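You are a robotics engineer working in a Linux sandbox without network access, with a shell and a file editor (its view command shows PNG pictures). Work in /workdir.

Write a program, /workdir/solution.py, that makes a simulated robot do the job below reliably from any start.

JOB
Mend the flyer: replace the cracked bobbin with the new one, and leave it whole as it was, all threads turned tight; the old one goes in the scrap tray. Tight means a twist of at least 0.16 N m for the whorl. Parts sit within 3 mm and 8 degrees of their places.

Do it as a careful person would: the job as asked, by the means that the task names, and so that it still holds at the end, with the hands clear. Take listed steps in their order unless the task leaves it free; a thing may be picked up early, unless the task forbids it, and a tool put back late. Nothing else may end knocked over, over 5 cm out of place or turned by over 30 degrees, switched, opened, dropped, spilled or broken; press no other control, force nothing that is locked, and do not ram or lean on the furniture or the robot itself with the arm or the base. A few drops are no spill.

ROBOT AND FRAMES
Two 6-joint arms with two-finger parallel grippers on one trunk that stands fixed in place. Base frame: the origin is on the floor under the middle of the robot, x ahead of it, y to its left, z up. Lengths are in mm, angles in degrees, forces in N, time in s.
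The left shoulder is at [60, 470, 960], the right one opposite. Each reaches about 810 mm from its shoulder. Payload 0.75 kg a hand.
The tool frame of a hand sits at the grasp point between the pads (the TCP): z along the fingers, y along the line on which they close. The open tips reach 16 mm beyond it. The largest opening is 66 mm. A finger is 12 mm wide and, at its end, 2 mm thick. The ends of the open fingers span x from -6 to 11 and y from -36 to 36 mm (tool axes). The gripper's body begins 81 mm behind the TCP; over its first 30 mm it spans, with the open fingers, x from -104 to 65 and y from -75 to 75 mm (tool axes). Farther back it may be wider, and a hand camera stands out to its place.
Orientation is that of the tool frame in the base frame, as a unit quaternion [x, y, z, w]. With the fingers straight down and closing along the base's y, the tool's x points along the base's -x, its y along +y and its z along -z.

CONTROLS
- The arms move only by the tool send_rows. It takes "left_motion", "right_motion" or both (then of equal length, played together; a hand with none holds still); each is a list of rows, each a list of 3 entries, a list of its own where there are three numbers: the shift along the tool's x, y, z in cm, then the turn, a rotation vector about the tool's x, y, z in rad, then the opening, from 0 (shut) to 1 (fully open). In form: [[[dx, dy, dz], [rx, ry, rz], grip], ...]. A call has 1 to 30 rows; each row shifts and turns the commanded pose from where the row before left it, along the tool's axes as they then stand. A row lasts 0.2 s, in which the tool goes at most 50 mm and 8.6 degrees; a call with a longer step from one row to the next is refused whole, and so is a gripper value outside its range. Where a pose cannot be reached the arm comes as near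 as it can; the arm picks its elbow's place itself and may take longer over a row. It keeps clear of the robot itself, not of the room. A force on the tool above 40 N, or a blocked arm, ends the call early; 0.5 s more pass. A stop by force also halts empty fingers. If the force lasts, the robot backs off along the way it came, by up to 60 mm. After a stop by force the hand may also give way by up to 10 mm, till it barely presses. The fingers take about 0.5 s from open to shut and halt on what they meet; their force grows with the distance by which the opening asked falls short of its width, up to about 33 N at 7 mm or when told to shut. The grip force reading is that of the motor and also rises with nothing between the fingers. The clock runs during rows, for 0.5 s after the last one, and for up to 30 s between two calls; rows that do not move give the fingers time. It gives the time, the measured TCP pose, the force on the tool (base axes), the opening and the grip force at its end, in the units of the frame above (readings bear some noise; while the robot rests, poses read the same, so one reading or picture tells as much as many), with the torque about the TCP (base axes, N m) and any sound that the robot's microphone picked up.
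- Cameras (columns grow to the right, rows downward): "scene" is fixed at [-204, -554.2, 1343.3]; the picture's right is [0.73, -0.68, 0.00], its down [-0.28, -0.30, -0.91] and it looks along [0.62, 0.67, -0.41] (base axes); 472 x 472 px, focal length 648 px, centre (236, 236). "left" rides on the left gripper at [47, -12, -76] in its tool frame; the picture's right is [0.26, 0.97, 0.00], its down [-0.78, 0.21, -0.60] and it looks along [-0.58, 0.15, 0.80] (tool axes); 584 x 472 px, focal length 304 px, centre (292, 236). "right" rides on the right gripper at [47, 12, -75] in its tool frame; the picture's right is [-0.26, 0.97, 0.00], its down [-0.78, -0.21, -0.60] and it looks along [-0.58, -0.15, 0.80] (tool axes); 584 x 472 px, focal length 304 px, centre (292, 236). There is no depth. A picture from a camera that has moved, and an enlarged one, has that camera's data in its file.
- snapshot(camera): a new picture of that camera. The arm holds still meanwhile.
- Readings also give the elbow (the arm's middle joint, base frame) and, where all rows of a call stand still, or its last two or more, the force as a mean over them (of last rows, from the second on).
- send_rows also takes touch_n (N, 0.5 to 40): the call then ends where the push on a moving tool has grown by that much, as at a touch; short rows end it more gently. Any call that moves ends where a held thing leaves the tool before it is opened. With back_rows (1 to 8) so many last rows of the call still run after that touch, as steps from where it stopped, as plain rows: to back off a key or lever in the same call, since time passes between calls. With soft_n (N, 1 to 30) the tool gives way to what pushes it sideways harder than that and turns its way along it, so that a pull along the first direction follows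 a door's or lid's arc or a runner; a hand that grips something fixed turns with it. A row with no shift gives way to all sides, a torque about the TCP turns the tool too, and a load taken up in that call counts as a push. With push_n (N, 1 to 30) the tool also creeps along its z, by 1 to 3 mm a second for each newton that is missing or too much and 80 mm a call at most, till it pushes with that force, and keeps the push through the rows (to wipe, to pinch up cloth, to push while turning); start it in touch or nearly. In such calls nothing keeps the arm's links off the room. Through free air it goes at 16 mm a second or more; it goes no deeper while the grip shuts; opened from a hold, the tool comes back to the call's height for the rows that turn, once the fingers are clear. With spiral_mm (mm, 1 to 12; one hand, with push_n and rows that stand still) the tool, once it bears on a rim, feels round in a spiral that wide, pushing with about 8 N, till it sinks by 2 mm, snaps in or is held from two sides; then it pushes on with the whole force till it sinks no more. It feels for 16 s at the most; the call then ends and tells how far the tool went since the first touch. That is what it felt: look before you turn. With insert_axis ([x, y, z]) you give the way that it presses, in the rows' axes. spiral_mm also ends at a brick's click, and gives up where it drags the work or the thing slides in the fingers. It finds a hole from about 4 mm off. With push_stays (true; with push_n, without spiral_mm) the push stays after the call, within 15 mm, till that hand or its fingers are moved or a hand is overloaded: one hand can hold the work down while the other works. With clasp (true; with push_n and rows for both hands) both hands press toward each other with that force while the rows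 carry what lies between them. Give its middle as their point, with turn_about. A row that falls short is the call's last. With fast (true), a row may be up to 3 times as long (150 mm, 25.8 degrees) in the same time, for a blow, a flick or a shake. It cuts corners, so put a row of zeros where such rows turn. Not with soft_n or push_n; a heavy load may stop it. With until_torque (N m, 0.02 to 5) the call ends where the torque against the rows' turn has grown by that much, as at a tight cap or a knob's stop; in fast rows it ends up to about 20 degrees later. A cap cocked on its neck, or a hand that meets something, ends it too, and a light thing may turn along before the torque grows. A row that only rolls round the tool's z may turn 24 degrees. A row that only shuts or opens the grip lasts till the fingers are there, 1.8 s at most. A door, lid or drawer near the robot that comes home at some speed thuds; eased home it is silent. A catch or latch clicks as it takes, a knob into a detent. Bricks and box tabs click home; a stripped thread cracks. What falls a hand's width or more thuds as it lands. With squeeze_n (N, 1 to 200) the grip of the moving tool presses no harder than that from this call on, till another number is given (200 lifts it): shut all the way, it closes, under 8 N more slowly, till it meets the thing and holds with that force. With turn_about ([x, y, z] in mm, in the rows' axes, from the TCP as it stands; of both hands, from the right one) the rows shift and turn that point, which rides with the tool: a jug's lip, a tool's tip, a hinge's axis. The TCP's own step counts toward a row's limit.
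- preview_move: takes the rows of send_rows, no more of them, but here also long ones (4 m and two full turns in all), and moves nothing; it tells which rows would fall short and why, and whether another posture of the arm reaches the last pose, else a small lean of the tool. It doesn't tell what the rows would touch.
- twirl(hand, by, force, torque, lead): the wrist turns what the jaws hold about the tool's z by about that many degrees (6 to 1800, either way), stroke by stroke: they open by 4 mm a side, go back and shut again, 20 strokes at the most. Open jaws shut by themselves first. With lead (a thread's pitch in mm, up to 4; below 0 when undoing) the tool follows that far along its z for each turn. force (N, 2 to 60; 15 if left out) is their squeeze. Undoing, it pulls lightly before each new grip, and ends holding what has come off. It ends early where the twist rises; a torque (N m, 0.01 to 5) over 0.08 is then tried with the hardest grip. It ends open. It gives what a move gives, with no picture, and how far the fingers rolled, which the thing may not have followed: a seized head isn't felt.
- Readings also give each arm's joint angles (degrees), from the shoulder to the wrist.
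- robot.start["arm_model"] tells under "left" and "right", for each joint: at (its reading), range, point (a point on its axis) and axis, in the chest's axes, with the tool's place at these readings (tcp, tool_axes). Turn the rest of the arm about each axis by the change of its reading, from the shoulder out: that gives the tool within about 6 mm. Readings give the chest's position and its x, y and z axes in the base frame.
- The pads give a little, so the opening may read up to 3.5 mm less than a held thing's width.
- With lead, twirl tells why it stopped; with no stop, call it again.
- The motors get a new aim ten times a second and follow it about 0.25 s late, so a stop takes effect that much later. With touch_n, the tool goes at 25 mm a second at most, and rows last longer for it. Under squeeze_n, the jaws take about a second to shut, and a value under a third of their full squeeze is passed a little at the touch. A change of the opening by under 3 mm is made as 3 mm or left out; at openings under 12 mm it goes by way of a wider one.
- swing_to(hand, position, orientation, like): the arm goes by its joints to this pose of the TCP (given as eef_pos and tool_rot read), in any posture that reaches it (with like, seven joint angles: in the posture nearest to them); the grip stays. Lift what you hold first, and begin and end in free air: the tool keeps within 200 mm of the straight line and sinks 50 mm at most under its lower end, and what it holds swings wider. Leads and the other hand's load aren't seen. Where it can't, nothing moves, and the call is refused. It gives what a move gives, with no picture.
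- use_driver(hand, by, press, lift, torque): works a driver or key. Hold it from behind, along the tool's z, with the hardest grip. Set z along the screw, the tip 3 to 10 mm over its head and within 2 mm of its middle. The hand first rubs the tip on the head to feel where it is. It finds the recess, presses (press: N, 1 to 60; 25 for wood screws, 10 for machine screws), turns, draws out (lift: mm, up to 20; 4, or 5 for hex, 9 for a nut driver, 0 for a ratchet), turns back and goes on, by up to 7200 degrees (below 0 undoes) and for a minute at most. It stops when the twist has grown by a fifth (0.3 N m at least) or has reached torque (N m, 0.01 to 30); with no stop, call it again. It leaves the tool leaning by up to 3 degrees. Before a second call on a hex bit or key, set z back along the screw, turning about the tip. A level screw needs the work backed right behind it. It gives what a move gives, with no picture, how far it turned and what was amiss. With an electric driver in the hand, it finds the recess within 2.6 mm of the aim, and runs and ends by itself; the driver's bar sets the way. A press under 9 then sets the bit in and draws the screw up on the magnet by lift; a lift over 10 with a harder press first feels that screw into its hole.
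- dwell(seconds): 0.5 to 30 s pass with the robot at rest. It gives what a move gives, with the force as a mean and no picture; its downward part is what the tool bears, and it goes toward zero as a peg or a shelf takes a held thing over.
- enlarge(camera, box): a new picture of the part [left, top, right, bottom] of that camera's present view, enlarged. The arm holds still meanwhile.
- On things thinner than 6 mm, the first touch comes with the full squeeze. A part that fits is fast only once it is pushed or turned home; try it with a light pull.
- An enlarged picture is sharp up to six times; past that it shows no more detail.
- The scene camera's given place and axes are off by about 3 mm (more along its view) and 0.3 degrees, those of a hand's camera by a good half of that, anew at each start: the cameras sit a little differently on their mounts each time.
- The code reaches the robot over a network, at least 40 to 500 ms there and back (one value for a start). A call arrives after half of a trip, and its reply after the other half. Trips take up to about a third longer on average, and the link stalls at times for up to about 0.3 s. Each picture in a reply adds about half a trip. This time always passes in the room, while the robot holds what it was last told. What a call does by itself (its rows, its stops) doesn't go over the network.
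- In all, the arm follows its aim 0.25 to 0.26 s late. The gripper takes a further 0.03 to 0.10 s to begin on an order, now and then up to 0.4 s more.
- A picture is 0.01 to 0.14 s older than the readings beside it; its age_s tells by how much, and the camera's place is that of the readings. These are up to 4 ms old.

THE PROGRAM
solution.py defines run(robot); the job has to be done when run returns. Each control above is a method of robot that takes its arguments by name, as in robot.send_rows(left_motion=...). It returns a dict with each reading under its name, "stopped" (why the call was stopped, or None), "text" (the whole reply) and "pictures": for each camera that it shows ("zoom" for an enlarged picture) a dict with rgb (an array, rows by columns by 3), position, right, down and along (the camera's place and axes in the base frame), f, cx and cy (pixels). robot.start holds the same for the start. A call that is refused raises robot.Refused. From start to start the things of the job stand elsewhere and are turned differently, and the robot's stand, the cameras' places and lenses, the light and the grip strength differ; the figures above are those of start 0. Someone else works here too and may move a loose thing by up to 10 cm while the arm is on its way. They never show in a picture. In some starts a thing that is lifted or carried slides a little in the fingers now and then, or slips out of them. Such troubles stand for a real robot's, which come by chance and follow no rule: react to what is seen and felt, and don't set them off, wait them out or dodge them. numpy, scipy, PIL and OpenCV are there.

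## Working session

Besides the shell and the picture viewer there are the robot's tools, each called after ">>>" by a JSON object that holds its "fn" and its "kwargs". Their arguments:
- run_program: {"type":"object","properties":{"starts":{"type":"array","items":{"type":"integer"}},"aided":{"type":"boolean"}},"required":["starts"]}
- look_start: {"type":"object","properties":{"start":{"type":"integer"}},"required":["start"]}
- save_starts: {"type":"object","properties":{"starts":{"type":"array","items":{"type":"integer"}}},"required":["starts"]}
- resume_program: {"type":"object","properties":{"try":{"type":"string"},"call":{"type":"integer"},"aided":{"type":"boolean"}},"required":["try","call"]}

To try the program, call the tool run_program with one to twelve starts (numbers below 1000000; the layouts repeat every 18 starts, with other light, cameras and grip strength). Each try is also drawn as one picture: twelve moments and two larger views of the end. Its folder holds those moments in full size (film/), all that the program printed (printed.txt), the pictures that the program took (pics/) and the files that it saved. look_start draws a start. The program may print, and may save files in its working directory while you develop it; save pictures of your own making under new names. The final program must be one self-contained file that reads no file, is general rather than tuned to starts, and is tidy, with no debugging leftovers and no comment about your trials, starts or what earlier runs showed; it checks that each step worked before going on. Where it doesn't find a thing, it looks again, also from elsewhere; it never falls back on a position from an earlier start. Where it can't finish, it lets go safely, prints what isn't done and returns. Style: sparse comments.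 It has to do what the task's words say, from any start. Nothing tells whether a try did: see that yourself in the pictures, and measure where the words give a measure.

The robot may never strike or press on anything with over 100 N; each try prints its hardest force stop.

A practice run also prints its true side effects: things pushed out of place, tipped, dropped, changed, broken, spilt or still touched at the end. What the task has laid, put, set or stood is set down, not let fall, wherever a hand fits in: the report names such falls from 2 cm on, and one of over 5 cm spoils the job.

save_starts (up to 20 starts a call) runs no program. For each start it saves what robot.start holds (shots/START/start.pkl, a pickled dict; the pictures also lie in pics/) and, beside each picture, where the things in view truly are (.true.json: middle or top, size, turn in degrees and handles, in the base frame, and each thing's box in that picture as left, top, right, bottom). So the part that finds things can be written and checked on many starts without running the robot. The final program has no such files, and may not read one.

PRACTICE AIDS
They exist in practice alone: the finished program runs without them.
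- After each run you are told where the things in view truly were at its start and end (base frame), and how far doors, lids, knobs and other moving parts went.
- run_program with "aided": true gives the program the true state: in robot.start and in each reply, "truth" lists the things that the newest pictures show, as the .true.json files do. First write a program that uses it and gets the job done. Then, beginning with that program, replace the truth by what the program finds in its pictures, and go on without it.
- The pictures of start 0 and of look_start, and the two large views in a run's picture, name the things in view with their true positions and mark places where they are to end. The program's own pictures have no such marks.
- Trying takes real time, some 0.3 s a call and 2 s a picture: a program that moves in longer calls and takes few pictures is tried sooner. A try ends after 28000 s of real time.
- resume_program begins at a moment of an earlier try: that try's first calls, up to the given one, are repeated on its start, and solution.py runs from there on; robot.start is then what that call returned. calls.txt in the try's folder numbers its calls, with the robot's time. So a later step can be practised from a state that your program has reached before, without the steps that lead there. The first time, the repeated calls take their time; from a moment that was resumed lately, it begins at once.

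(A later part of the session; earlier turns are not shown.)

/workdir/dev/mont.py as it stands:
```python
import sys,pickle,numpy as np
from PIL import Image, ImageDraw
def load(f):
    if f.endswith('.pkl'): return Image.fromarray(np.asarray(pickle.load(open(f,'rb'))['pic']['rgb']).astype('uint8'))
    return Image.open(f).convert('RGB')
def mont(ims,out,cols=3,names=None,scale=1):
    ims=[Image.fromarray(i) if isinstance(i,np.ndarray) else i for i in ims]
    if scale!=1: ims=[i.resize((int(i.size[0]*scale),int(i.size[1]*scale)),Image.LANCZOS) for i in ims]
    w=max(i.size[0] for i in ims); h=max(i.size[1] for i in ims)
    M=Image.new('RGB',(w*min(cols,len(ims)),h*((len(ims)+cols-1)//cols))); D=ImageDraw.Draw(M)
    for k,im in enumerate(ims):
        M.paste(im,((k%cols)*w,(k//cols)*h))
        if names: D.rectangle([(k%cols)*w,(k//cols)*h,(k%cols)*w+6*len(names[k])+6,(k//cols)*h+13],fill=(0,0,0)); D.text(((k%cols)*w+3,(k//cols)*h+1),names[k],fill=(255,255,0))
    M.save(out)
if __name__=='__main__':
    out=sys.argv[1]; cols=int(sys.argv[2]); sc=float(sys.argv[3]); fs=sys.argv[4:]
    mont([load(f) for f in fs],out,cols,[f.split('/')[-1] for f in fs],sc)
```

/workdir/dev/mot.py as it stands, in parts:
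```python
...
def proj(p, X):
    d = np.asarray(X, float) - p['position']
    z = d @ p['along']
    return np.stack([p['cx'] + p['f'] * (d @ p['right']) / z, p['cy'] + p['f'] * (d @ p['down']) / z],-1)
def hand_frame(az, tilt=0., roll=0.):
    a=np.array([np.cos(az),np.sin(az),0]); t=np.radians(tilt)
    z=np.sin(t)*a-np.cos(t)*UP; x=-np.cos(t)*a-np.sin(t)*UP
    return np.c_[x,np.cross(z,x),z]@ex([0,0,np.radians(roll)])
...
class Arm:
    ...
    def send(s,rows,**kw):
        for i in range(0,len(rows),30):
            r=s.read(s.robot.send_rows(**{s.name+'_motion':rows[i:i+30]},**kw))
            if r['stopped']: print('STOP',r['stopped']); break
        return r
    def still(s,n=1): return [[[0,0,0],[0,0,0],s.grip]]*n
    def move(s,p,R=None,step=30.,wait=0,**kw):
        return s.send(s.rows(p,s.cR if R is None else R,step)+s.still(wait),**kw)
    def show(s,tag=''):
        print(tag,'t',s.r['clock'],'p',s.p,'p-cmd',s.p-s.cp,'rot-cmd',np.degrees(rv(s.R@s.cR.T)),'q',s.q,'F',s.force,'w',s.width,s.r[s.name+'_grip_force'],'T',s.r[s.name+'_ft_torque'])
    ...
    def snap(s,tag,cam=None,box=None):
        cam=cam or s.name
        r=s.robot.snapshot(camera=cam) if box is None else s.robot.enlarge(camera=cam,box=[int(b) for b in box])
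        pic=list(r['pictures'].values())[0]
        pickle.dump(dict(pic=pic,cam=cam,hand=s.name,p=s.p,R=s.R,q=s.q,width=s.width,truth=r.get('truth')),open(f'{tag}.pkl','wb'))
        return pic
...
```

View /workdir/pics/o1.png

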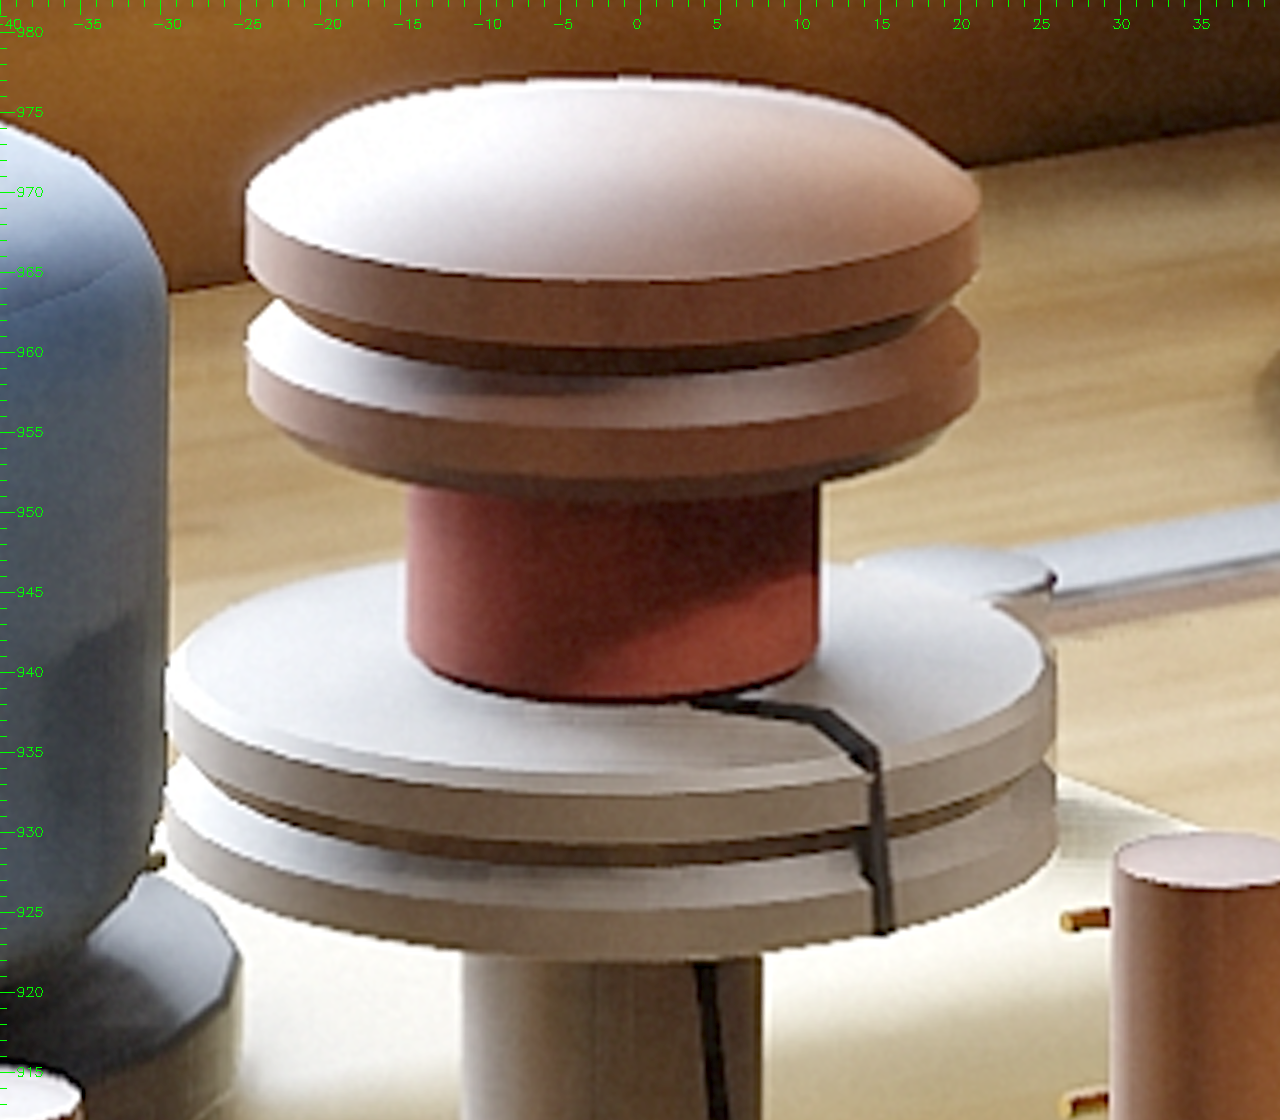

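```bash
cd /workdir; python3 -c "
import pickle,numpy as np
from scipy.spatial.transform import Rotation as Rot
np.set_printoptions(precision=3,suppress=True,linewidth=200)
for i in range(0,18,3):
  d=pickle.load(open(f'shots/{i}/start.pkl','rb'))
  for h in ['left','right']:
    R=Rot.from_quat(d[h+'_tool_rot']).as_matrix(); p=d['pictures'][h]
    print(i,h,R.T@(p['position']-d[h+'_eef_pos']),R.T@p['right'],R.T@p['down'],R.T@p['along'],p['f'],p['rgb'].dtype)
"
cat > solution.py <<'EOF'
import sys; sys.path.insert(0,'/workdir/dev')
from mot import *
def run(robot):
    T = {t['name']: t for t in robot.start['truth']}
    L,Rr=Arm(robot,'left'),Arm(robot,'right')
    W=np.array(T['whorl']['centre']); N=np.array(T['new bobbin']['centre'])
    Rr.move([300,-400,1150],hand_frame(0))
    def view(tag,X,az,tilt,back,dz,halves,at=None):
        a=np.array([np.cos(az),np.sin(az),0])
        L.move(X-back*a+[0,0,dz],hand_frame(az,tilt),wait=2); L.show(tag)
        p=L.snap(tag)
        for k,h in enumerate(halves):
            u,v=proj(p,X if at is None else at); 
            L.snap(f'{tag}z{k}','left',[u-h*1.237,v-h,u+h*1.237,v+h])
    az=L.az(W)
    L.move(W-100*np.array([np.cos(az),np.sin(az),0])+[0,0,120],hand_frame(az,54))
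    view('w1',W,az,54,60,-5,[80])
    view('w2',W-[0,0,25],az,54,70,-10,[80])
    view('w3',W-[0,0,75],az,54,90,0,[140])
    view('w4',W-[0,0,125],az,50,90,10,[100])
    view('w5',W-[0,0,75],az,20,90,70,[120])
    L.move(L.cp+[0,0,100])
    az=L.az(N)
    view('n0',N,az,20,70,120,[110])
    view('n1',N,az,50,80,50,[70],N+[0,0,45])
    view('n2',N,az,50,80,0,[140])
    L.move(L.cp+[0,0,100])
    view('n3',N,az,0,10,90,[100],N+[0,0,50])
    L.move(L.cp+[0,0,100])
    for g in [1,0.7,0.4,0.2,0]:
        L.grip=g; L.send(L.still(3)); L.show('g'); L.snap(f'g{g}')
EOF
```

```text
0 left [ 47.66  -12.833 -76.648] [0.254 0.967 0.001] [-0.777  0.205 -0.595] [-0.576  0.15   0.804] 304.3 uint8
0 right [ 48.011  11.825 -76.534] [-0.258  0.966  0.002] [-0.775 -0.206 -0.597] [-0.577 -0.156  0.802] 304.3 uint8
3 left [ 46.885 -12.995 -76.327] [ 0.255  0.967 -0.001] [-0.777  0.205 -0.596] [-0.576  0.153  0.803] 304.3 uint8
3 right [ 47.258  11.537 -76.237] [-0.256  0.967  0.   ] [-0.775 -0.205 -0.597] [-0.578 -0.153  0.802] 304.3 uint8
6 left [ 47.358 -12.542 -76.194] [ 0.257  0.966 -0.002] [-0.777  0.205 -0.595] [-0.575  0.155  0.804] 304.3 uint8
6 right [ 47.93   13.034 -76.047] [-0.256  0.967  0.001] [-0.777 -0.205 -0.595] [-0.575 -0.153  0.804] 304.3 uint8
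9 left [ 47.058 -12.189 -76.319] [ 0.256  0.967 -0.001] [-0.776  0.204 -0.597] [-0.577  0.154  0.802] 304.3 uint8
9 right [ 47.103  13.577 -76.229] [-0.257  0.967  0.   ] [-0.775 -0.206 -0.598] [-0.578 -0.154  0.802] 304.3 uint8
12 left [ 47.132 -12.831 -76.25 ] [ 0.256  0.967 -0.   ] [-0.775  0.205 -0.597] [-0.577  0.153  0.802] 304.3 uint8
12 right [ 46.333  11.983 -76.121] [-0.257  0.967  0.   ] [-0.775 -0.206 -0.597] [-0.577 -0.154  0.802] 304.3 uint8
15 left [ 46.987 -12.78  -76.531] [0.257 0.966 0.   ] [-0.776  0.207 -0.596] [-0.576  0.153  0.803] 304.3 uint8
15 right [ 46.659  11.682 -76.467] [-0.256  0.967  0.001] [-0.777 -0.205 -0.596] [-0.576 -0.153  0.803] 304.3 uint8
```

>>> {"fn": "run_program", "kwargs": {"starts": [3], "aided": true}}

```text
start 3: the program ran to its end; ended at 46 s after 42 calls; force stops 0; side effects: none; picture: runs/006_start3/film.png
truly, at the start (base frame, mm): new bobbin middle [514.0, 253.0, 830.0], turned 18.0 degrees; leather collar middle [430.0, 60.0, 945.0], turned -90.0 degrees; whorl middle [430.0, 60.0, 963.0], turned -90.0 degrees; cracked bobbin middle [430.0, 60.0, 888.0], turned -90.0 degrees; scrap tray inside top [415.0, -105.0, 784.0], turned -90.0 degrees; scrap tray middle [415.0, -105.0, 795.0], turned -90.0 degrees; cake of yarn middle [480.0, -285.0, 807.0], turned -90.0 degrees; woven place mat middle [510.0, 374.0, 781.0], its own corners [[661.0, 318.0, 781.0], [660.0, 320.0, 783.0], [362.0, 322.0, 783.0], [361.0, 321.0, 781.0]], 52% lying open
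truly, at the end (base frame, mm): new bobbin middle [514.0, 253.0, 830.0], turned 18.0 degrees; leather collar middle [430.0, 60.0, 945.0], turned -90.0 degrees; whorl middle [430.0, 60.0, 963.0], turned -90.0 degrees; cracked bobbin middle [430.0, 60.0, 888.0], turned -90.0 degrees; scrap tray inside top [415.0, -105.0, 784.0], turned -90.0 degrees; woven place mat middle [510.0, 374.0, 781.0], its own corners [[661.0, 318.0, 781.0], [660.0, 320.0, 783.0], [362.0, 322.0, 783.0], [361.0, 321.0, 781.0]], 52% lying open; cone of yarn middle [710.0, 240.0, 871.0], turned -90.0 degrees; fourth handwork table drawer middle [500.0, 171.0, 655.0], slid to 0.0 (shut 0.0, open 340.0); cake of yarn middle [440.0, -405.0, 807.0], turned -90.0 degrees; cake of yarn middle [480.0, -285.0, 807.0], turned -90.0 degrees; scrap tray middle [415.0, -105.0, 795.0], turned -90.0 degrees
truly, parts that move: fourth handwork table drawer slides from 0 (shut) to 340 (open) mm: 0 at the start, 0 to 0 on the way, 0 at the end; yarn winder crank turns from 0 (shut) to 360 (open) degrees: 0 at the start, 0 to 0 on the way, 0 at the end; fifth handwork table drawer slides from 0 (shut) to 340 (open) mm: 0 at the start, 0 to 0 on the way, 0 at the end
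 [ 48.1   5.2   0.  120.1  -1.4   0.4   1.4] F [ 0.38 -0.6   2.06] w 65.9 0.0 T [0.11, 0.12, 0.0]
w2 t 10.3 p [385.  110.5 934.4] p-cmd [ 1.9  -1.47  6.4 ] rot-cmd [-0.49 -0.2   0.08] q [ 47.9   7.4   0.  124.2   0.6  -6.   -0.5] F [ 1.05 -0.41  2.27] w 65.9 0.0 T [0.14, 0.07, -0.02]
w3 t 12.7 p [372.1 124.9 894.3] p-cmd [ 2.4  -1.92  6.3 ] rot-cmd [-0.37 -0.31 -0.01] q [ 47.9  10.7   0.  130.3   0.  -15.4  -0.1] F [ 0.66 -0.91  2.23] w 65.9 0.0 T [0.09, 0.13, 0.01]
w4 t 15.0 p [369.1 128.7 849.4] p-cmd [-0.6   1.88  1.4 ] rot-cmd [0.09 0.03 0.31] q [ 48.   16.9   0.  130.1   1.  -16.9  -0.9] F [-2.    3.18  1.88] w 65.9 0.1 T [0.11, 0.08, -0.02]
w5 t 18.0 p [367.9 127.  952.3] p-cmd [-1.8   0.18 -5.7 ] rot-cmd [ 0.49  0.63 -0.07] q [48.  10.6  0.  99.5  0.2 50.7 -0.2] F [-1.31  1.63 -2.19] w 65.9 0.0 T [-0.14, -0.1, 0.0]
n0 t 22.9 p [450.8 280.  954.6] p-cmd [-0.04 -3.19  4.6 ] rot-cmd [-0.65 -0.19 -0.38] q [ 25.7   5.2   0.  106.6   0.6  47.9  -0.5] F [ 1.02 -0.33  2.23] w 65.9 0.0 T [0.09, 0.16, 0.02]
n1 t 25.9 p [444.7 285.4 885.6] p-cmd [ 2.88 -2.1   5.6 ] rot-cmd [-0.57 -0.11  0.17] q [ 25.5   6.2   0.  136.6  -1.2 -13.    1.6] F [ 0.64 -0.12  2.32] w 65.9 0.0 T [0.09, 0.17, -0.03]
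n2 t 28.2 p [445.4 285.4 835.9] p-cmd [ 3.58 -2.1   5.9 ] rot-cmd [-0.57 -0.11  0.17] q [ 25.5  16.    0.  137.5  -0.5 -23.8   0.9] F [ 1.49 -0.2   1.95] w 65.9 0.1 T [0.03, 0.18, 0.01]
n3 t 33.4 p [503.6 256.1 920.1] p-cmd [-1.38 -1.21  0.1 ] rot-cmd [-0.47 -0.01 -0.11] q [25.6 29.8  0.  73.9  0.4 76.2 -0.2] F [-5.68  2.56 -1.01] w 65.9 0.1 T [-0.1, -0.12, 0.01]
g t 37.1 p [ 505.8  254.6 1002.3] p-cmd [  0.82  -2.71 -17.7 ] rot-cmd [ 0.43  1.9  -0.22] q [25.6 30.1  0.  57.6  0.4 94.2 -0.2] F [-0.7   0.28 -3.34] w 65.9 0.0 T [-0.08, -0.1, -0.01]
g t 39.0 p [ 505.4  255.1 1005.3] p-cmd [  0.42  -2.21 -14.7 ] rot-cmd [ 0.43  1.9  -0.22] q [25.6 30.   0.  57.1  0.4 94.8 -0.2] F [-1.84  0.86 -3.06] w 46.0 0.1 T [-0.07, -0.15, 0.02]
g t 41.2 p [ 505.9  254.8 1008. ] p-cmd [  0.92  -2.51 -12.  ] rot-cmd [ 0.38  1.68 -0.22] q [25.6 30.   0.  56.7  0.4 95.1 -0.2] F [-0.18  0.05 -1.93] w 26.1 0.0 T [0.01, -0.05, -0.01]
g t 43.1 p [ 506.   254.9 1008.3] p-cmd [  1.02  -2.41 -11.7 ] rot-cmd [ 0.38  1.68 -0.11] q [25.6 29.9  0.  56.7  0.4 95.1 -0.2] F [ 3.51 -1.71  0.25] w 12.9 0.1 T [0.08, 0.09, -0.02]
g t 45.1 p [ 505.9  254.9 1008.3] p-cmd [  0.92  -2.41 -11.7 ] rot-cmd [ 0.35  1.56 -0.11] q [25.6 29.9  0.  56.7  0.4 95.  -0.2] F [ 3.88 -2.14  0.74] w 0.0 20.4 T [0.08, 0.08, 0.03]
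```

```bash
cd /workdir/runs/006_start3; python3 ../../dev/mont.py ../../pics/m.png 3 1 w1z0.pkl w2z0.pkl w3z0.pkl w4z0.pkl w5z0.pkl n0z0.pkl n1z0.pkl n2z0.pkl n3z0.pkl
```

```text
(no output)
```

View /workdir/pics/m.png

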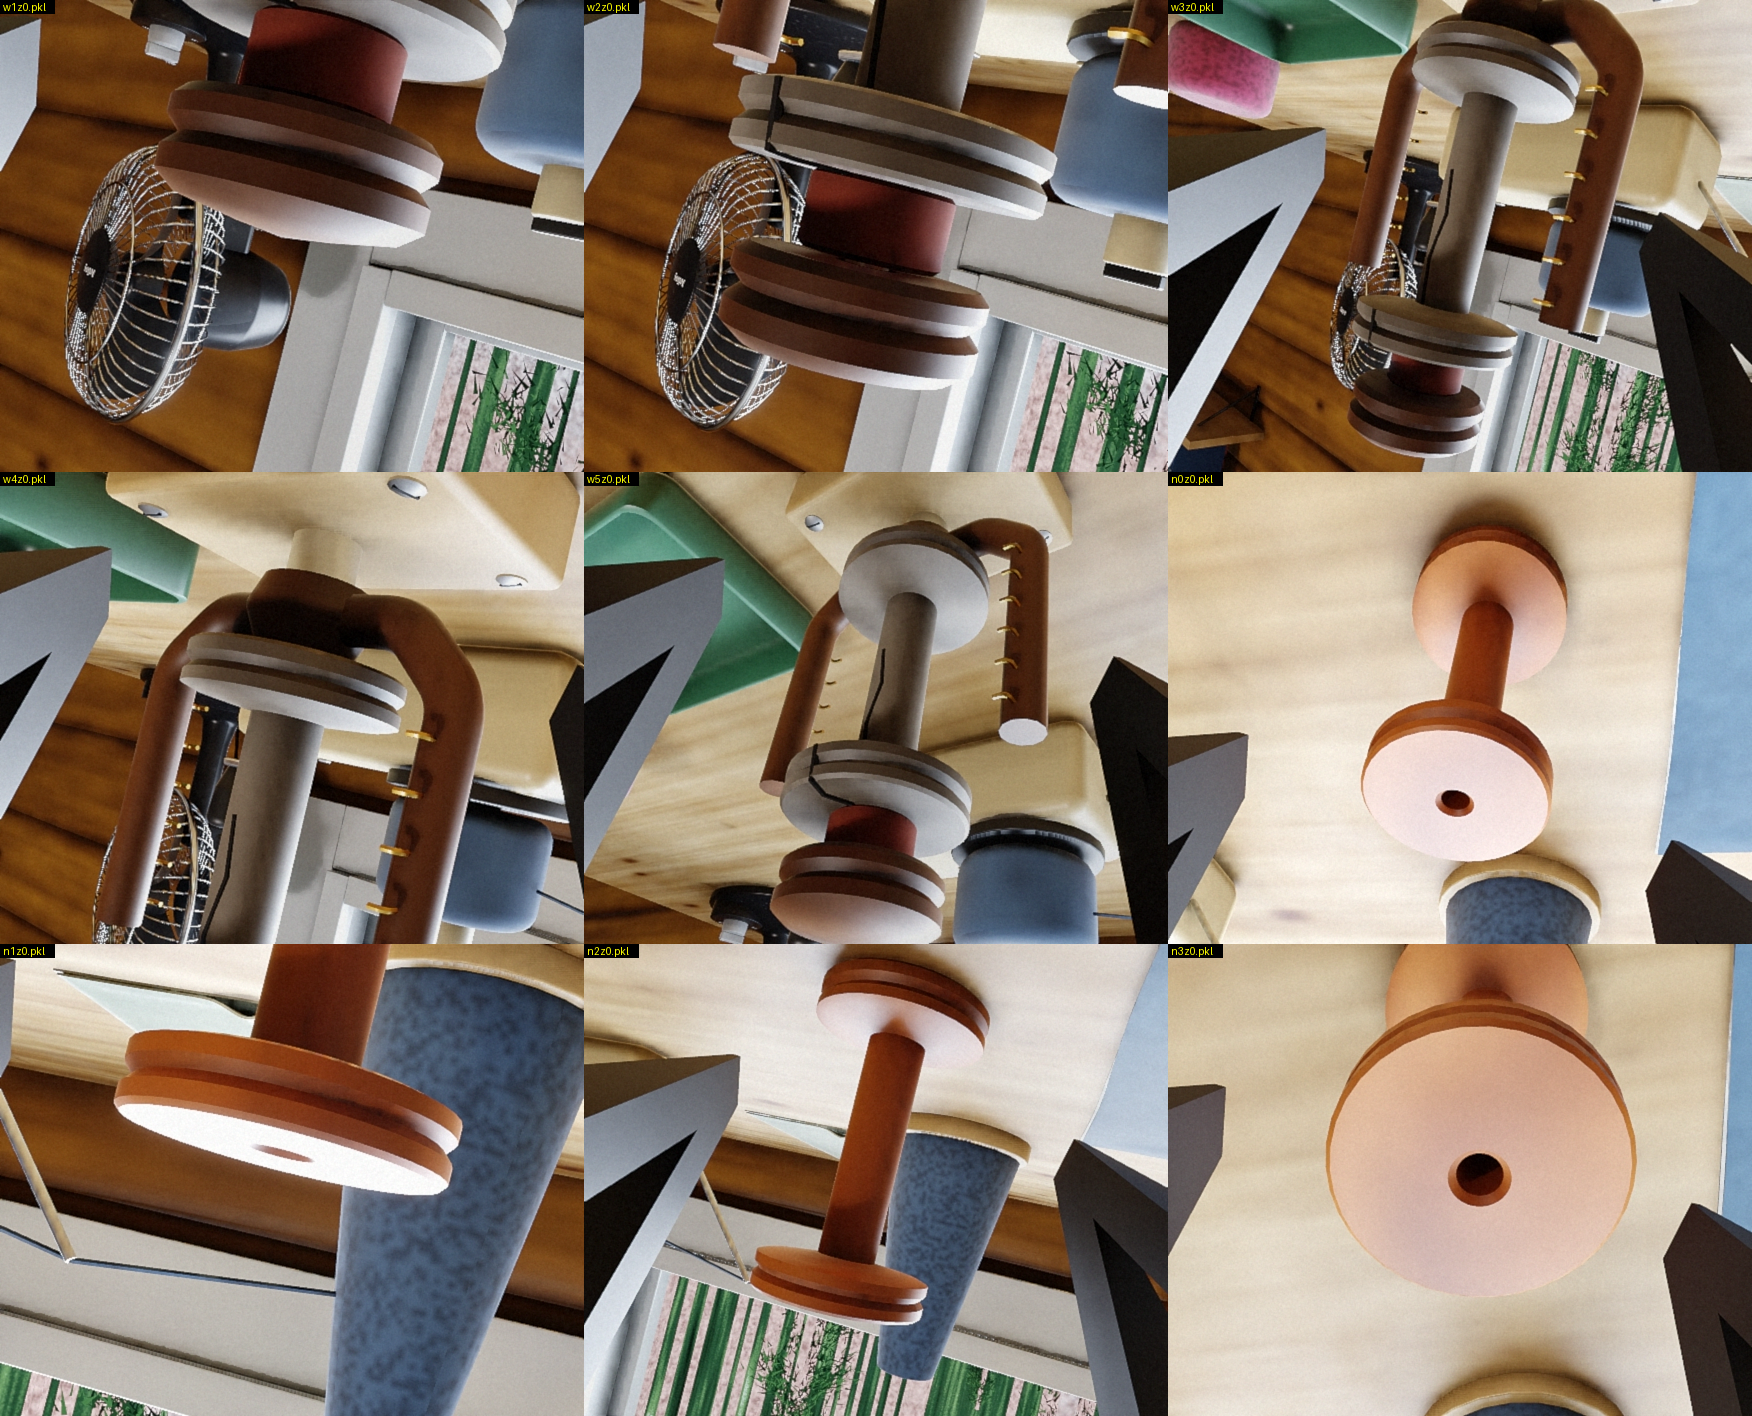

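```bash
cd /workdir; cat > dev/vis.py <<'EOF'
import numpy as np, cv2
from scipy.spatial.transform import Rotation as Rot
UP=np.array([0,0,1.])
def unit(v):
    v=np.asarray(v,float); return v/np.linalg.norm(v,axis=-1,keepdims=True)
def rotvec(R): return Rot.from_matrix(R).as_rotvec()
def turn(v): return Rot.from_rotvec(v).as_matrix()

class Lathe:
    """A turned solid: profile of (radius, height, whether the corner shows as an edge)."""
    def __init__(s, profile, at=(0,0,0), shown=True):
        s.profile=np.array(profile,float); s.at=np.array(at,float); s.shown=shown
    def moved(s, by, shown=True): return Lathe(s.profile, s.at+by, shown)
    def outline(s, eye, gap):
        e=eye-s.at; pts=[]; tans=[]; ids=[]
        for k,(r,z,edge) in enumerate(s.profile):
            if edge and r>0:
                a=np.linspace(0,2*np.pi,max(10,int(2*np.pi*r/gap)),endpoint=False)+k
                pts.append(np.c_[r*np.cos(a),r*np.sin(a),np.full(len(a),z)])
                tans.append(np.c_[-np.sin(a),np.cos(a),0*a]); ids.append(np.c_[np.full(len(a),k),0*a])
        for k,((r0,z0,_),(r1,z1,_)) in enumerate(zip(s.profile,s.profile[1:])):
            if z1-z0<1: continue
            c=(r0+(r1-r0)/(z1-z0)*(e[2]-z0))/max(np.hypot(*e[:2]),1e-6)
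            if abs(c)>0.95: continue
            n=max(1,int(np.hypot(r1-r0,z1-z0)/gap)); t=(np.arange(n)+.5)/n
            for a in np.arctan2(e[1],e[0])+np.array([1,-1])*np.arccos(c):
                A=np.array([r0*np.cos(a),r0*np.sin(a),z0]); B=np.array([r1*np.cos(a),r1*np.sin(a),z1])
                pts.append(A+t[:,None]*(B-A)); tans.append(np.tile(unit(B-A),(n,1))); ids.append(np.c_[np.full(n,k),t])
        s.ids=np.vstack(ids)
        return np.vstack(pts)+s.at,np.vstack(tans)
    def hides(s, eye, pts):
        o=eye-s.at; d=pts-eye; end=1-0.8/np.linalg.norm(d,axis=1); hit=np.zeros(len(d),bool)
        with np.errstate(all='ignore'):
            for (r0,z0,_),(r1,z1,_) in zip(s.profile,s.profile[1:]):
                if abs(z1-z0)<1e-3:
                    t=(z0-o[2])/d[:,2]; r=np.hypot(o[0]+t*d[:,0],o[1]+t*d[:,1])
                    hit|=(t>0)&(t<end)&(r>min(r0,r1))&(r<max(r0,r1)-.05)
                    continue
                k=(r1-r0)/(z1-z0); g=r0-.05+k*(o[2]-z0)
                a=d[:,0]**2+d[:,1]**2-(k*d[:,2])**2; b=d[:,:2]@o[:2]-g*k*d[:,2]
                root=np.sqrt(b*b-a*(o[:2]@o[:2]-g*g))
                for t in ((-b-root)/a,(-b+root)/a):
                    z=o[2]+t*d[:,2]; hit|=(t>0)&(t<end)&(z>=min(z0,z1))&(z<=max(z0,z1))
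        return hit

class View:
    def __init__(s, pic):
        s.rgb=np.asarray(pic['rgb']); s.eye=np.array(pic['position'],float)
        u,_,vt=np.linalg.svd(np.array([pic['right'],pic['down'],pic['along']],float)); s.axes=u@vt
        s.f=pic['f']; s.centre=np.array([pic['cx'],pic['cy']])-.5
        s.size=np.array(s.rgb.shape[1::-1])
        s.img=cv2.GaussianBlur(np.sqrt(s.rgb.astype(np.float32)+6)*16,(0,0),.8)
        s.free=np.ones(s.rgb.shape[:2],np.uint8); s.maps={}
    def project(s,X):
        d=(X-s.eye)@s.axes.T
        return s.centre+s.f*d[...,:2]/np.maximum(d[...,2:],1)
    def ray(s,uv): 
        uv=np.asarray(uv,float); return unit(np.concatenate([(uv-s.centre)/s.f,np.ones(uv.shape[:-1]+(1,))],-1)@s.axes)
    def pixel(s,X): return ((X-s.eye)@s.axes[2])/s.f
    def sees(s,X):
        uv=s.project(X); ok=((uv>3)&(uv<s.size-4)).all(-1)&((X-s.eye)@s.axes[2]>5)
        ij=np.clip(uv,0,s.size-1).astype(int)
        return ok&(s.free[ij[...,1],ij[...,0]]>0)
    def normals(s,X,T):
        t=s.project(X+.05*T)-s.project(X-.05*T)
        return unit(t[...,::-1]*[1,-1]+1e-12)
    def distances(s,shrink):
        if shrink not in s.maps:
            img=cv2.GaussianBlur(s.img,(0,0),.45*shrink)[::shrink,::shrink] if shrink>1 else s.img
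            gx,gy=(cv2.Sobel(img,cv2.CV_32F,*o,scale=1/8) for o in((1,0),(0,1)))
            c,t=((gx*gx-gy*gy).sum(2),2*(gx*gy).sum(2))
            mag=np.sqrt(np.hypot(c,t)); ang=np.arctan2(t,c)/2
            low=max(3.,2*np.median(mag))
            e=cv2.Canny((20*mag*np.cos(ang)).astype(np.int16),(20*mag*np.sin(ang)).astype(np.int16),20*low,35*low,L2gradient=True)>0
            s.maps[shrink]=np.array([cv2.distanceTransform((~(e&(np.cos(2*(ang-k*np.pi/12))>.8))).astype(np.uint8),cv2.DIST_L2,3) for k in range(12)])*shrink
        return s.maps[shrink]
    def edges(s,uv,n,reach):
        steps=np.arange(-reach-1.5,reach+1.6,.5); t=n[:,::-1]*[1,-1]; line=0
        for side in(-1.5,0,1.5):
            P=(uv[:,None]+steps[None,:,None]*n[:,None]+side*t[:,None]).astype(np.float32)
            line=line+cv2.remap(s.img,P[...,0],P[...,1],cv2.INTER_CUBIC,borderMode=cv2.BORDER_REPLICATE)/3
        g=np.linalg.norm(line[:,2:]-line[:,:-2],axis=2)
        l,m,r=g[:,:-2],g[:,1:-1],g[:,2:]
        at=steps[2:-2]+.25*(l-r)/np.minimum(l-2*m+r,-1e-6)
        strength=np.where((m>l)&(m>=r),m**2/(m**2+6**2),0)*(m>2.5)
        k=np.argmax(strength*np.exp(-2*(at/reach)**2),1); i=np.arange(len(k))
        return np.where(strength[i,k]>0,at[i,k],0),strength[i,k]

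def contour(view,model,R,p,gap,ids=False):
    eye=(view.eye-p)@R
    parts=[m.outline(eye,gap) for m in model if m.shown]
    X,T=(np.vstack(c) for c in zip(*parts))
    ok=view.sees(X@R.T+p)
    for m in model: ok[ok]=~m.hides(eye,X[ok])
    if ids: return X[ok],T[ok],np.vstack([np.c_[np.full(len(m.ids),k),m.ids] for k,m in enumerate(model) if m.shown])[ok]
    return X[ok],T[ok]

def refine(views,model,R,p,reaches=(5,3,3,2,2,1.5),slack=(30,30,30,.2,.2,.2),prior=None):
    R0,p0=prior or (R,p); stiff=np.diag(1/np.array(slack,float)**2)
    for reach in reaches:
        data=[]
        for v in views:
            X,T=contour(v,model,R,p,4*v.pixel(p))
            if len(X)<10: continue
            W=X@R.T+p; n=v.normals(W,T@R.T); uv=v.project(W); off,w=v.edges(uv,n,reach)
            G=np.stack([((v.project(W+.1*a)-uv)*n).sum(1)/.1 for a in np.eye(3)],1)
            data.append((np.c_[G,np.cross(W-p,G)],off,w))
        if not data: return R,p,0.,np.eye(6)*1e3
        J,off,w=(np.concatenate(c) for c in zip(*data))
        x=np.zeros(6); back=np.r_[p0-p,rotvec(R0@R.T)]
        for _ in range(5):
            k=w/(1+((off-J@x)/(.3*reach))**2)**2
            H=(J.T*k)@J+stiff; x=np.linalg.solve(H,(J.T*k)@off+stiff@back)
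        R,p=turn(x[3:])@R,p+x[:3]
    return R,p,float(np.mean(w*np.exp(-.5*((off-J@x)/.7)**2))),np.linalg.inv(H)

def rate(view,X,T,Rs,ps,blur):
    shrink=max(1,int(blur/1.5)); D=view.distances(shrink)
    near=np.exp(-.5*(D/blur)**2)
    near-=.7*np.array([cv2.blur(m,(int(12*blur/shrink),)*2) for m in near])
    near=np.pad(near*view.free[::shrink,::shrink],((0,0),(1,1),(1,1)))
    out=[]
    for i in range(0,len(ps),2000):
        A=(view.axes@Rs[i:i+2000]).astype(np.float32); b=((ps[i:i+2000]-view.eye)@view.axes.T).astype(np.float32)
        C=A@X.T.astype(np.float32)+b[:,:,None]; D=A@T.T.astype(np.float32)
        u,v=C[:,0]/C[:,2],C[:,1]/C[:,2]
        k=np.rint(np.arctan2(u*D[:,2]-D[:,0],D[:,1]-v*D[:,2])*(12/np.pi)).astype(int)%12
        col=np.clip((u*view.f+view.centre[0])/shrink+1.5,0,near.shape[2]-1).astype(int)
        row=np.clip((v*view.f+view.centre[1])/shrink+1.5,0,near.shape[1]-1).astype(int)
        out.append(near[k,row,col].mean(1))
    return np.concatenate(out)

def search(view,model,R,p,shift,tilt,spin=0.,pivot=None,count=12000,seed=0):
    rng=np.random.default_rng(seed); px=view.pixel(p); pivot=p if pivot is None else pivot
    X,T=contour(view,model,R,p,2.)
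    if len(X)<15: return R,p,0.,np.eye(6)*1e3
    pick=rng.permutation(len(X))[:200]; X,T=X[pick],T[pick]
    slack=np.r_[np.ones(3)*shift,np.radians([tilt,tilt,spin])+1e-5]
    x=rng.normal(size=(count,6))*slack
    def poses(x):
        Q=turn(x[:,3:]); return Q@R,pivot+Q@(p-pivot)+x[:,:3]
    for blur in np.array([2.,1.4,1.,.7,.5]):
        s=rate(view,X,T,*poses(x),max(1.,blur/px))-.004*((x/slack)**2).sum(1)
        best=x[np.argsort(-s)[:100]]
        step=np.minimum(slack/2,blur*np.array([.7,.7,.7,.015,.015,.015]))
        x=np.vstack([best,np.repeat(best,20,0)+rng.normal(size=(2000,6))*step])
        x[100:,:3]+=rng.normal(size=(2000,1))*min(blur,np.min(shift)/3)*unit(p-view.eye)
    tried=[]; fits=[]
    for b,Rb,pb in zip(best,*poses(best)):
        if len(tried)<4 and all(np.linalg.norm((b-t)*[1,1,1,60,60,40])>2.5 for t in tried):
            tried.append(b); r=max(2.,1./px)
            fits.append(refine([view],model,Rb,pb,(r,r,(r+2)/2,2,2,1.5),slack,(R,p)))
    return max(fits,key=lambda f:f[2])
EOF
cat > dev/models.py <<'EOF'
from vis import *
def mirror(half,h): return half+[(r,h-z,e) for r,z,e in half[::-1]]
BOBBIN=Lathe(mirror([(4.3,1.4,1),(5.7,0,1),(27,0,1),(28,1,1),(28,4,1),(25,6,1),(28,8,1),(28,11,1),(9.3,14,1)],100)+[(4.3,1.4,0)])
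COLLAR=Lathe([(4.3,0,1),(12.5,0,0),(13,.5,1),(13,13.5,1),(12.5,14,0),(4.3,14,1),(4.3,0,0)])
WHORL=Lathe([(0,0,0),(19,0,1),(23,2.3,1),(23,5.3,1),(19.5,7.85,1),(23,10.4,1),(23,14.4,1),(17,18.5,0),(0,20,0)])
ROD=Lathe([(0,0,0),(6,0,0),(6,72,1),(0,72,0)])
STACK=[BOBBIN,COLLAR.moved([0,0,100]),WHORL.moved([0,0,114.5])]
ARMS=[ROD.moved([0,s*42,14]) for s in(-1,1)]
def draw(view,model,R,p,img=None,col=(0,255,0),gap=3,scale=1):
    img=view.rgb.copy() if img is None else img
    if scale!=1 and img.shape[0]==view.rgb.shape[0]: img=cv2.resize(img,None,fx=scale,fy=scale,interpolation=cv2.INTER_CUBIC)
    X,T=contour(view,model,R,p,gap*view.pixel(p))
    for u,v in (view.project(X@R.T+p)+.5)*scale-.5: cv2.circle(img,(int(round(u)),int(round(v))),0 if scale==1 else 1,col,-1)
    return img
EOF
cat > dev/t1.py <<'EOF'
import pickle,time,sys
from models import *
from mont import mont
np.set_printoptions(precision=2,suppress=True,linewidth=200)
ims=[];names=[];out={}
for run,tags in [('004_start3','a b c d roll45 roll90 roll0 roll-45 roll-90 tilt30 tilt60'),('006_start3','w1 w2 w3 w4 w5 n0 n1 n2 n3')]:
  for t in tags.split():
    d=pickle.load(open(f'../runs/{run}/{t}.pkl','rb')); v=View(d['pic']); t0=time.time()
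    model,P=([BOBBIN],np.array([514,253,780.])) if t[0]=='n' else (STACK+ARMS,np.array([430,60,838.]))
    R,p,s,C=search(v,model,np.eye(3),P,7,3,0 if t[0]=='n' else 3,pivot=d['p'])
    if run[:3]=='006':
        z=View(pickle.load(open(f'../runs/{run}/{t}z0.pkl','rb'))['pic'])
        R,p,s2,C=refine([z,v],model,R,p); out[t]=(R,p)
    true=R.T@(d['p']-p)+P
    print(t,d['q'],'score %.2f'%s,'true-read',true-d['p'],'rot',np.degrees(rotvec(R.T)),'sd',np.sqrt(np.diag(C))[:3],np.degrees(np.sqrt(np.diag(C))[3:]),'%.1fs'%(time.time()-t0))
    ims.append(draw(v,model,R,p)); names.append(t)
pickle.dump(out,open('poses006.pkl','wb'))
mont(ims[:12],'../pics/m.png',3,names[:12]); mont(ims[12:],'../pics/m2.png',3,names[12:])
EOF
cd dev; python3 t1.py
```

```text
a [ 48.   24.4   0.   53.2   0.2 102.5   0. ] score 0.58 true-read [-7.05 -9.28 -0.01] rot [-2.58 -0.93  4.4 ] sd [0.28 0.28 0.77] [0.15 0.15 0.55] 0.4s
b [ 48.   34.4   0.   43.1   0.1 103.    0. ] score 0.56 true-read [-5.72 -6.93  0.51] rot [-2.64 -1.07  4.65] sd [0.2  0.19 0.51] [0.12 0.11 0.44] 0.3s
c [ 48.1  53.    0.   15.4   0.  112.4   0. ] score 0.46 true-read [ 3.91 -9.06 11.83] rot [-5.46 -2.38  3.83] sd [0.13 0.14 0.62] [0.08 0.09 0.25] 0.3s
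d [ 47.9  48.2   0.   25.7   0.  106.1  -0.1] score 0.57 true-read [-4.47 -3.86  0.75] rot [-2.87 -0.85 -0.87] sd [0.13 0.13 0.26] [0.07 0.08 0.35] 0.3s
roll45 [ 47.9  49.7   0.   24.    0.  107.  -44.9] score 0.63 true-read [-3.58 -4.04  0.85] rot [-2.79 -1.15  3.9 ] sd [0.14 0.13 0.21] [0.07 0.08 0.44] 0.3s
roll90 [ 47.9  49.7   0.   24.1   0.  106.8 -90.1] score 0.55 true-read [-3.07 -4.52  0.62] rot [-2.84 -0.94 -2.51] sd [0.14 0.11 0.22] [0.06 0.08 0.47] 0.3s
roll0 [ 47.8  49.5   0.   24.4   0.  106.8   0. ] score 0.61 true-read [-4.83 -3.49  0.63] rot [-2.96 -0.73 -5.53] sd [0.13 0.12 0.26] [0.07 0.08 0.43] 0.4s
roll-45 [ 47.9  49.9   0.   23.8   0.2 107.1  44.5] score 0.59 true-read [-6.02 -4.09  0.59] rot [-2.81 -0.86 -4.34] sd [0.11 0.13 0.29] [0.07 0.07 0.29] 0.3s
roll-90 [ 47.8  49.6   0.   24.4   0.2 106.8  89.3] score 0.57 true-read [-5.29 -5.73  0.99] rot [-2.88 -1.02  3.29] sd [0.15 0.14 0.25] [0.08 0.09 0.82] 0.3s
tilt30 [47.9 13.7  0.  85.9 -0.3 52.4  0.3] score 0.63 true-read [-5.66 -5.96  4.65] rot [-2.89 -0.81  5.68] sd [0.22 0.23 0.23] [0.11 0.1  0.36] 0.3s
tilt60 [ 48.    2.4   0.  120.6   0.   -1.3  -0.1] score 0.66 true-read [-0.32  2.17  7.98] rot [-3.02  0.26 -1.87] sd [0.31 0.3  0.1 ] [0.15 0.15 0.44] 0.3s
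w1 [ 48.1   5.2   0.  120.1  -1.4   0.4   1.4] score 0.67 true-read [-4.03 -1.47  6.85] rot [-2.98 -0.69  5.47] sd [0.09 0.08 0.02] [0.03 0.04 0.18] 0.5s
w2 [ 47.9   7.4   0.  124.2   0.6  -6.   -0.5] score 0.57 true-read [-0.42  2.63  6.96] rot [-2.76 -0.69 -0.69] sd [0.06 0.06 0.01] [0.03 0.03 0.14] 0.5s
w3 [ 47.9  10.7   0.  130.3   0.  -15.4  -0.1] score 0.57 true-read [1.36 4.06 7.23] rot [-2.72 -0.73 -2.01] sd [0.06 0.06 0.01] [0.05 0.05 0.13] 0.5s
w4 [ 48.   16.9   0.  130.1   1.  -16.9  -0.9] score 0.58 true-read [2.26 4.27 7.12] rot [-2.55 -0.78 -2.2 ] sd [0.1  0.1  0.02] [0.06 0.06 0.1 ] 0.5s
w5 [48.  10.6  0.  99.5  0.2 50.7 -0.2] score 0.60 true-read [-0.86 -1.44  3.26] rot [-2.85 -0.71 -1.32] sd [0.06 0.05 0.07] [0.04 0.04 0.19] 0.5s
n0 [ 25.7   5.2   0.  106.6   0.6  47.9  -0.5] score 0.62 true-read [-1.67  0.29  2.67] rot [-2.33 -1.8   0.  ] sd [0.07 0.04 0.13] [ 0.36  0.47 11.43] 0.4s
n1 [ 25.5   6.2   0.  136.6  -1.2 -13.    1.6] score 0.71 true-read [-1.79  4.53  6.11] rot [-2.21 -1.68 -0.18] sd [0.09 0.05 0.02] [ 0.33  0.44 11.42] 0.4s
n2 [ 25.5  16.    0.  137.5  -0.5 -23.8   0.9] score 0.64 true-read [-2.38  3.99  6.19] rot [-1.93 -1.88  0.5 ] sd [0.08 0.05 0.02] [ 0.38  0.4  11.43] 0.4s
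n3 [25.6 29.8  0.  73.9  0.4 76.2 -0.2] score 0.64 true-read [-1.96 -1.78  0.42] rot [-2.16 -1.81 -0.04] sd [0.08 0.05 0.07] [ 0.36  0.43 11.4 ] 0.3s
```

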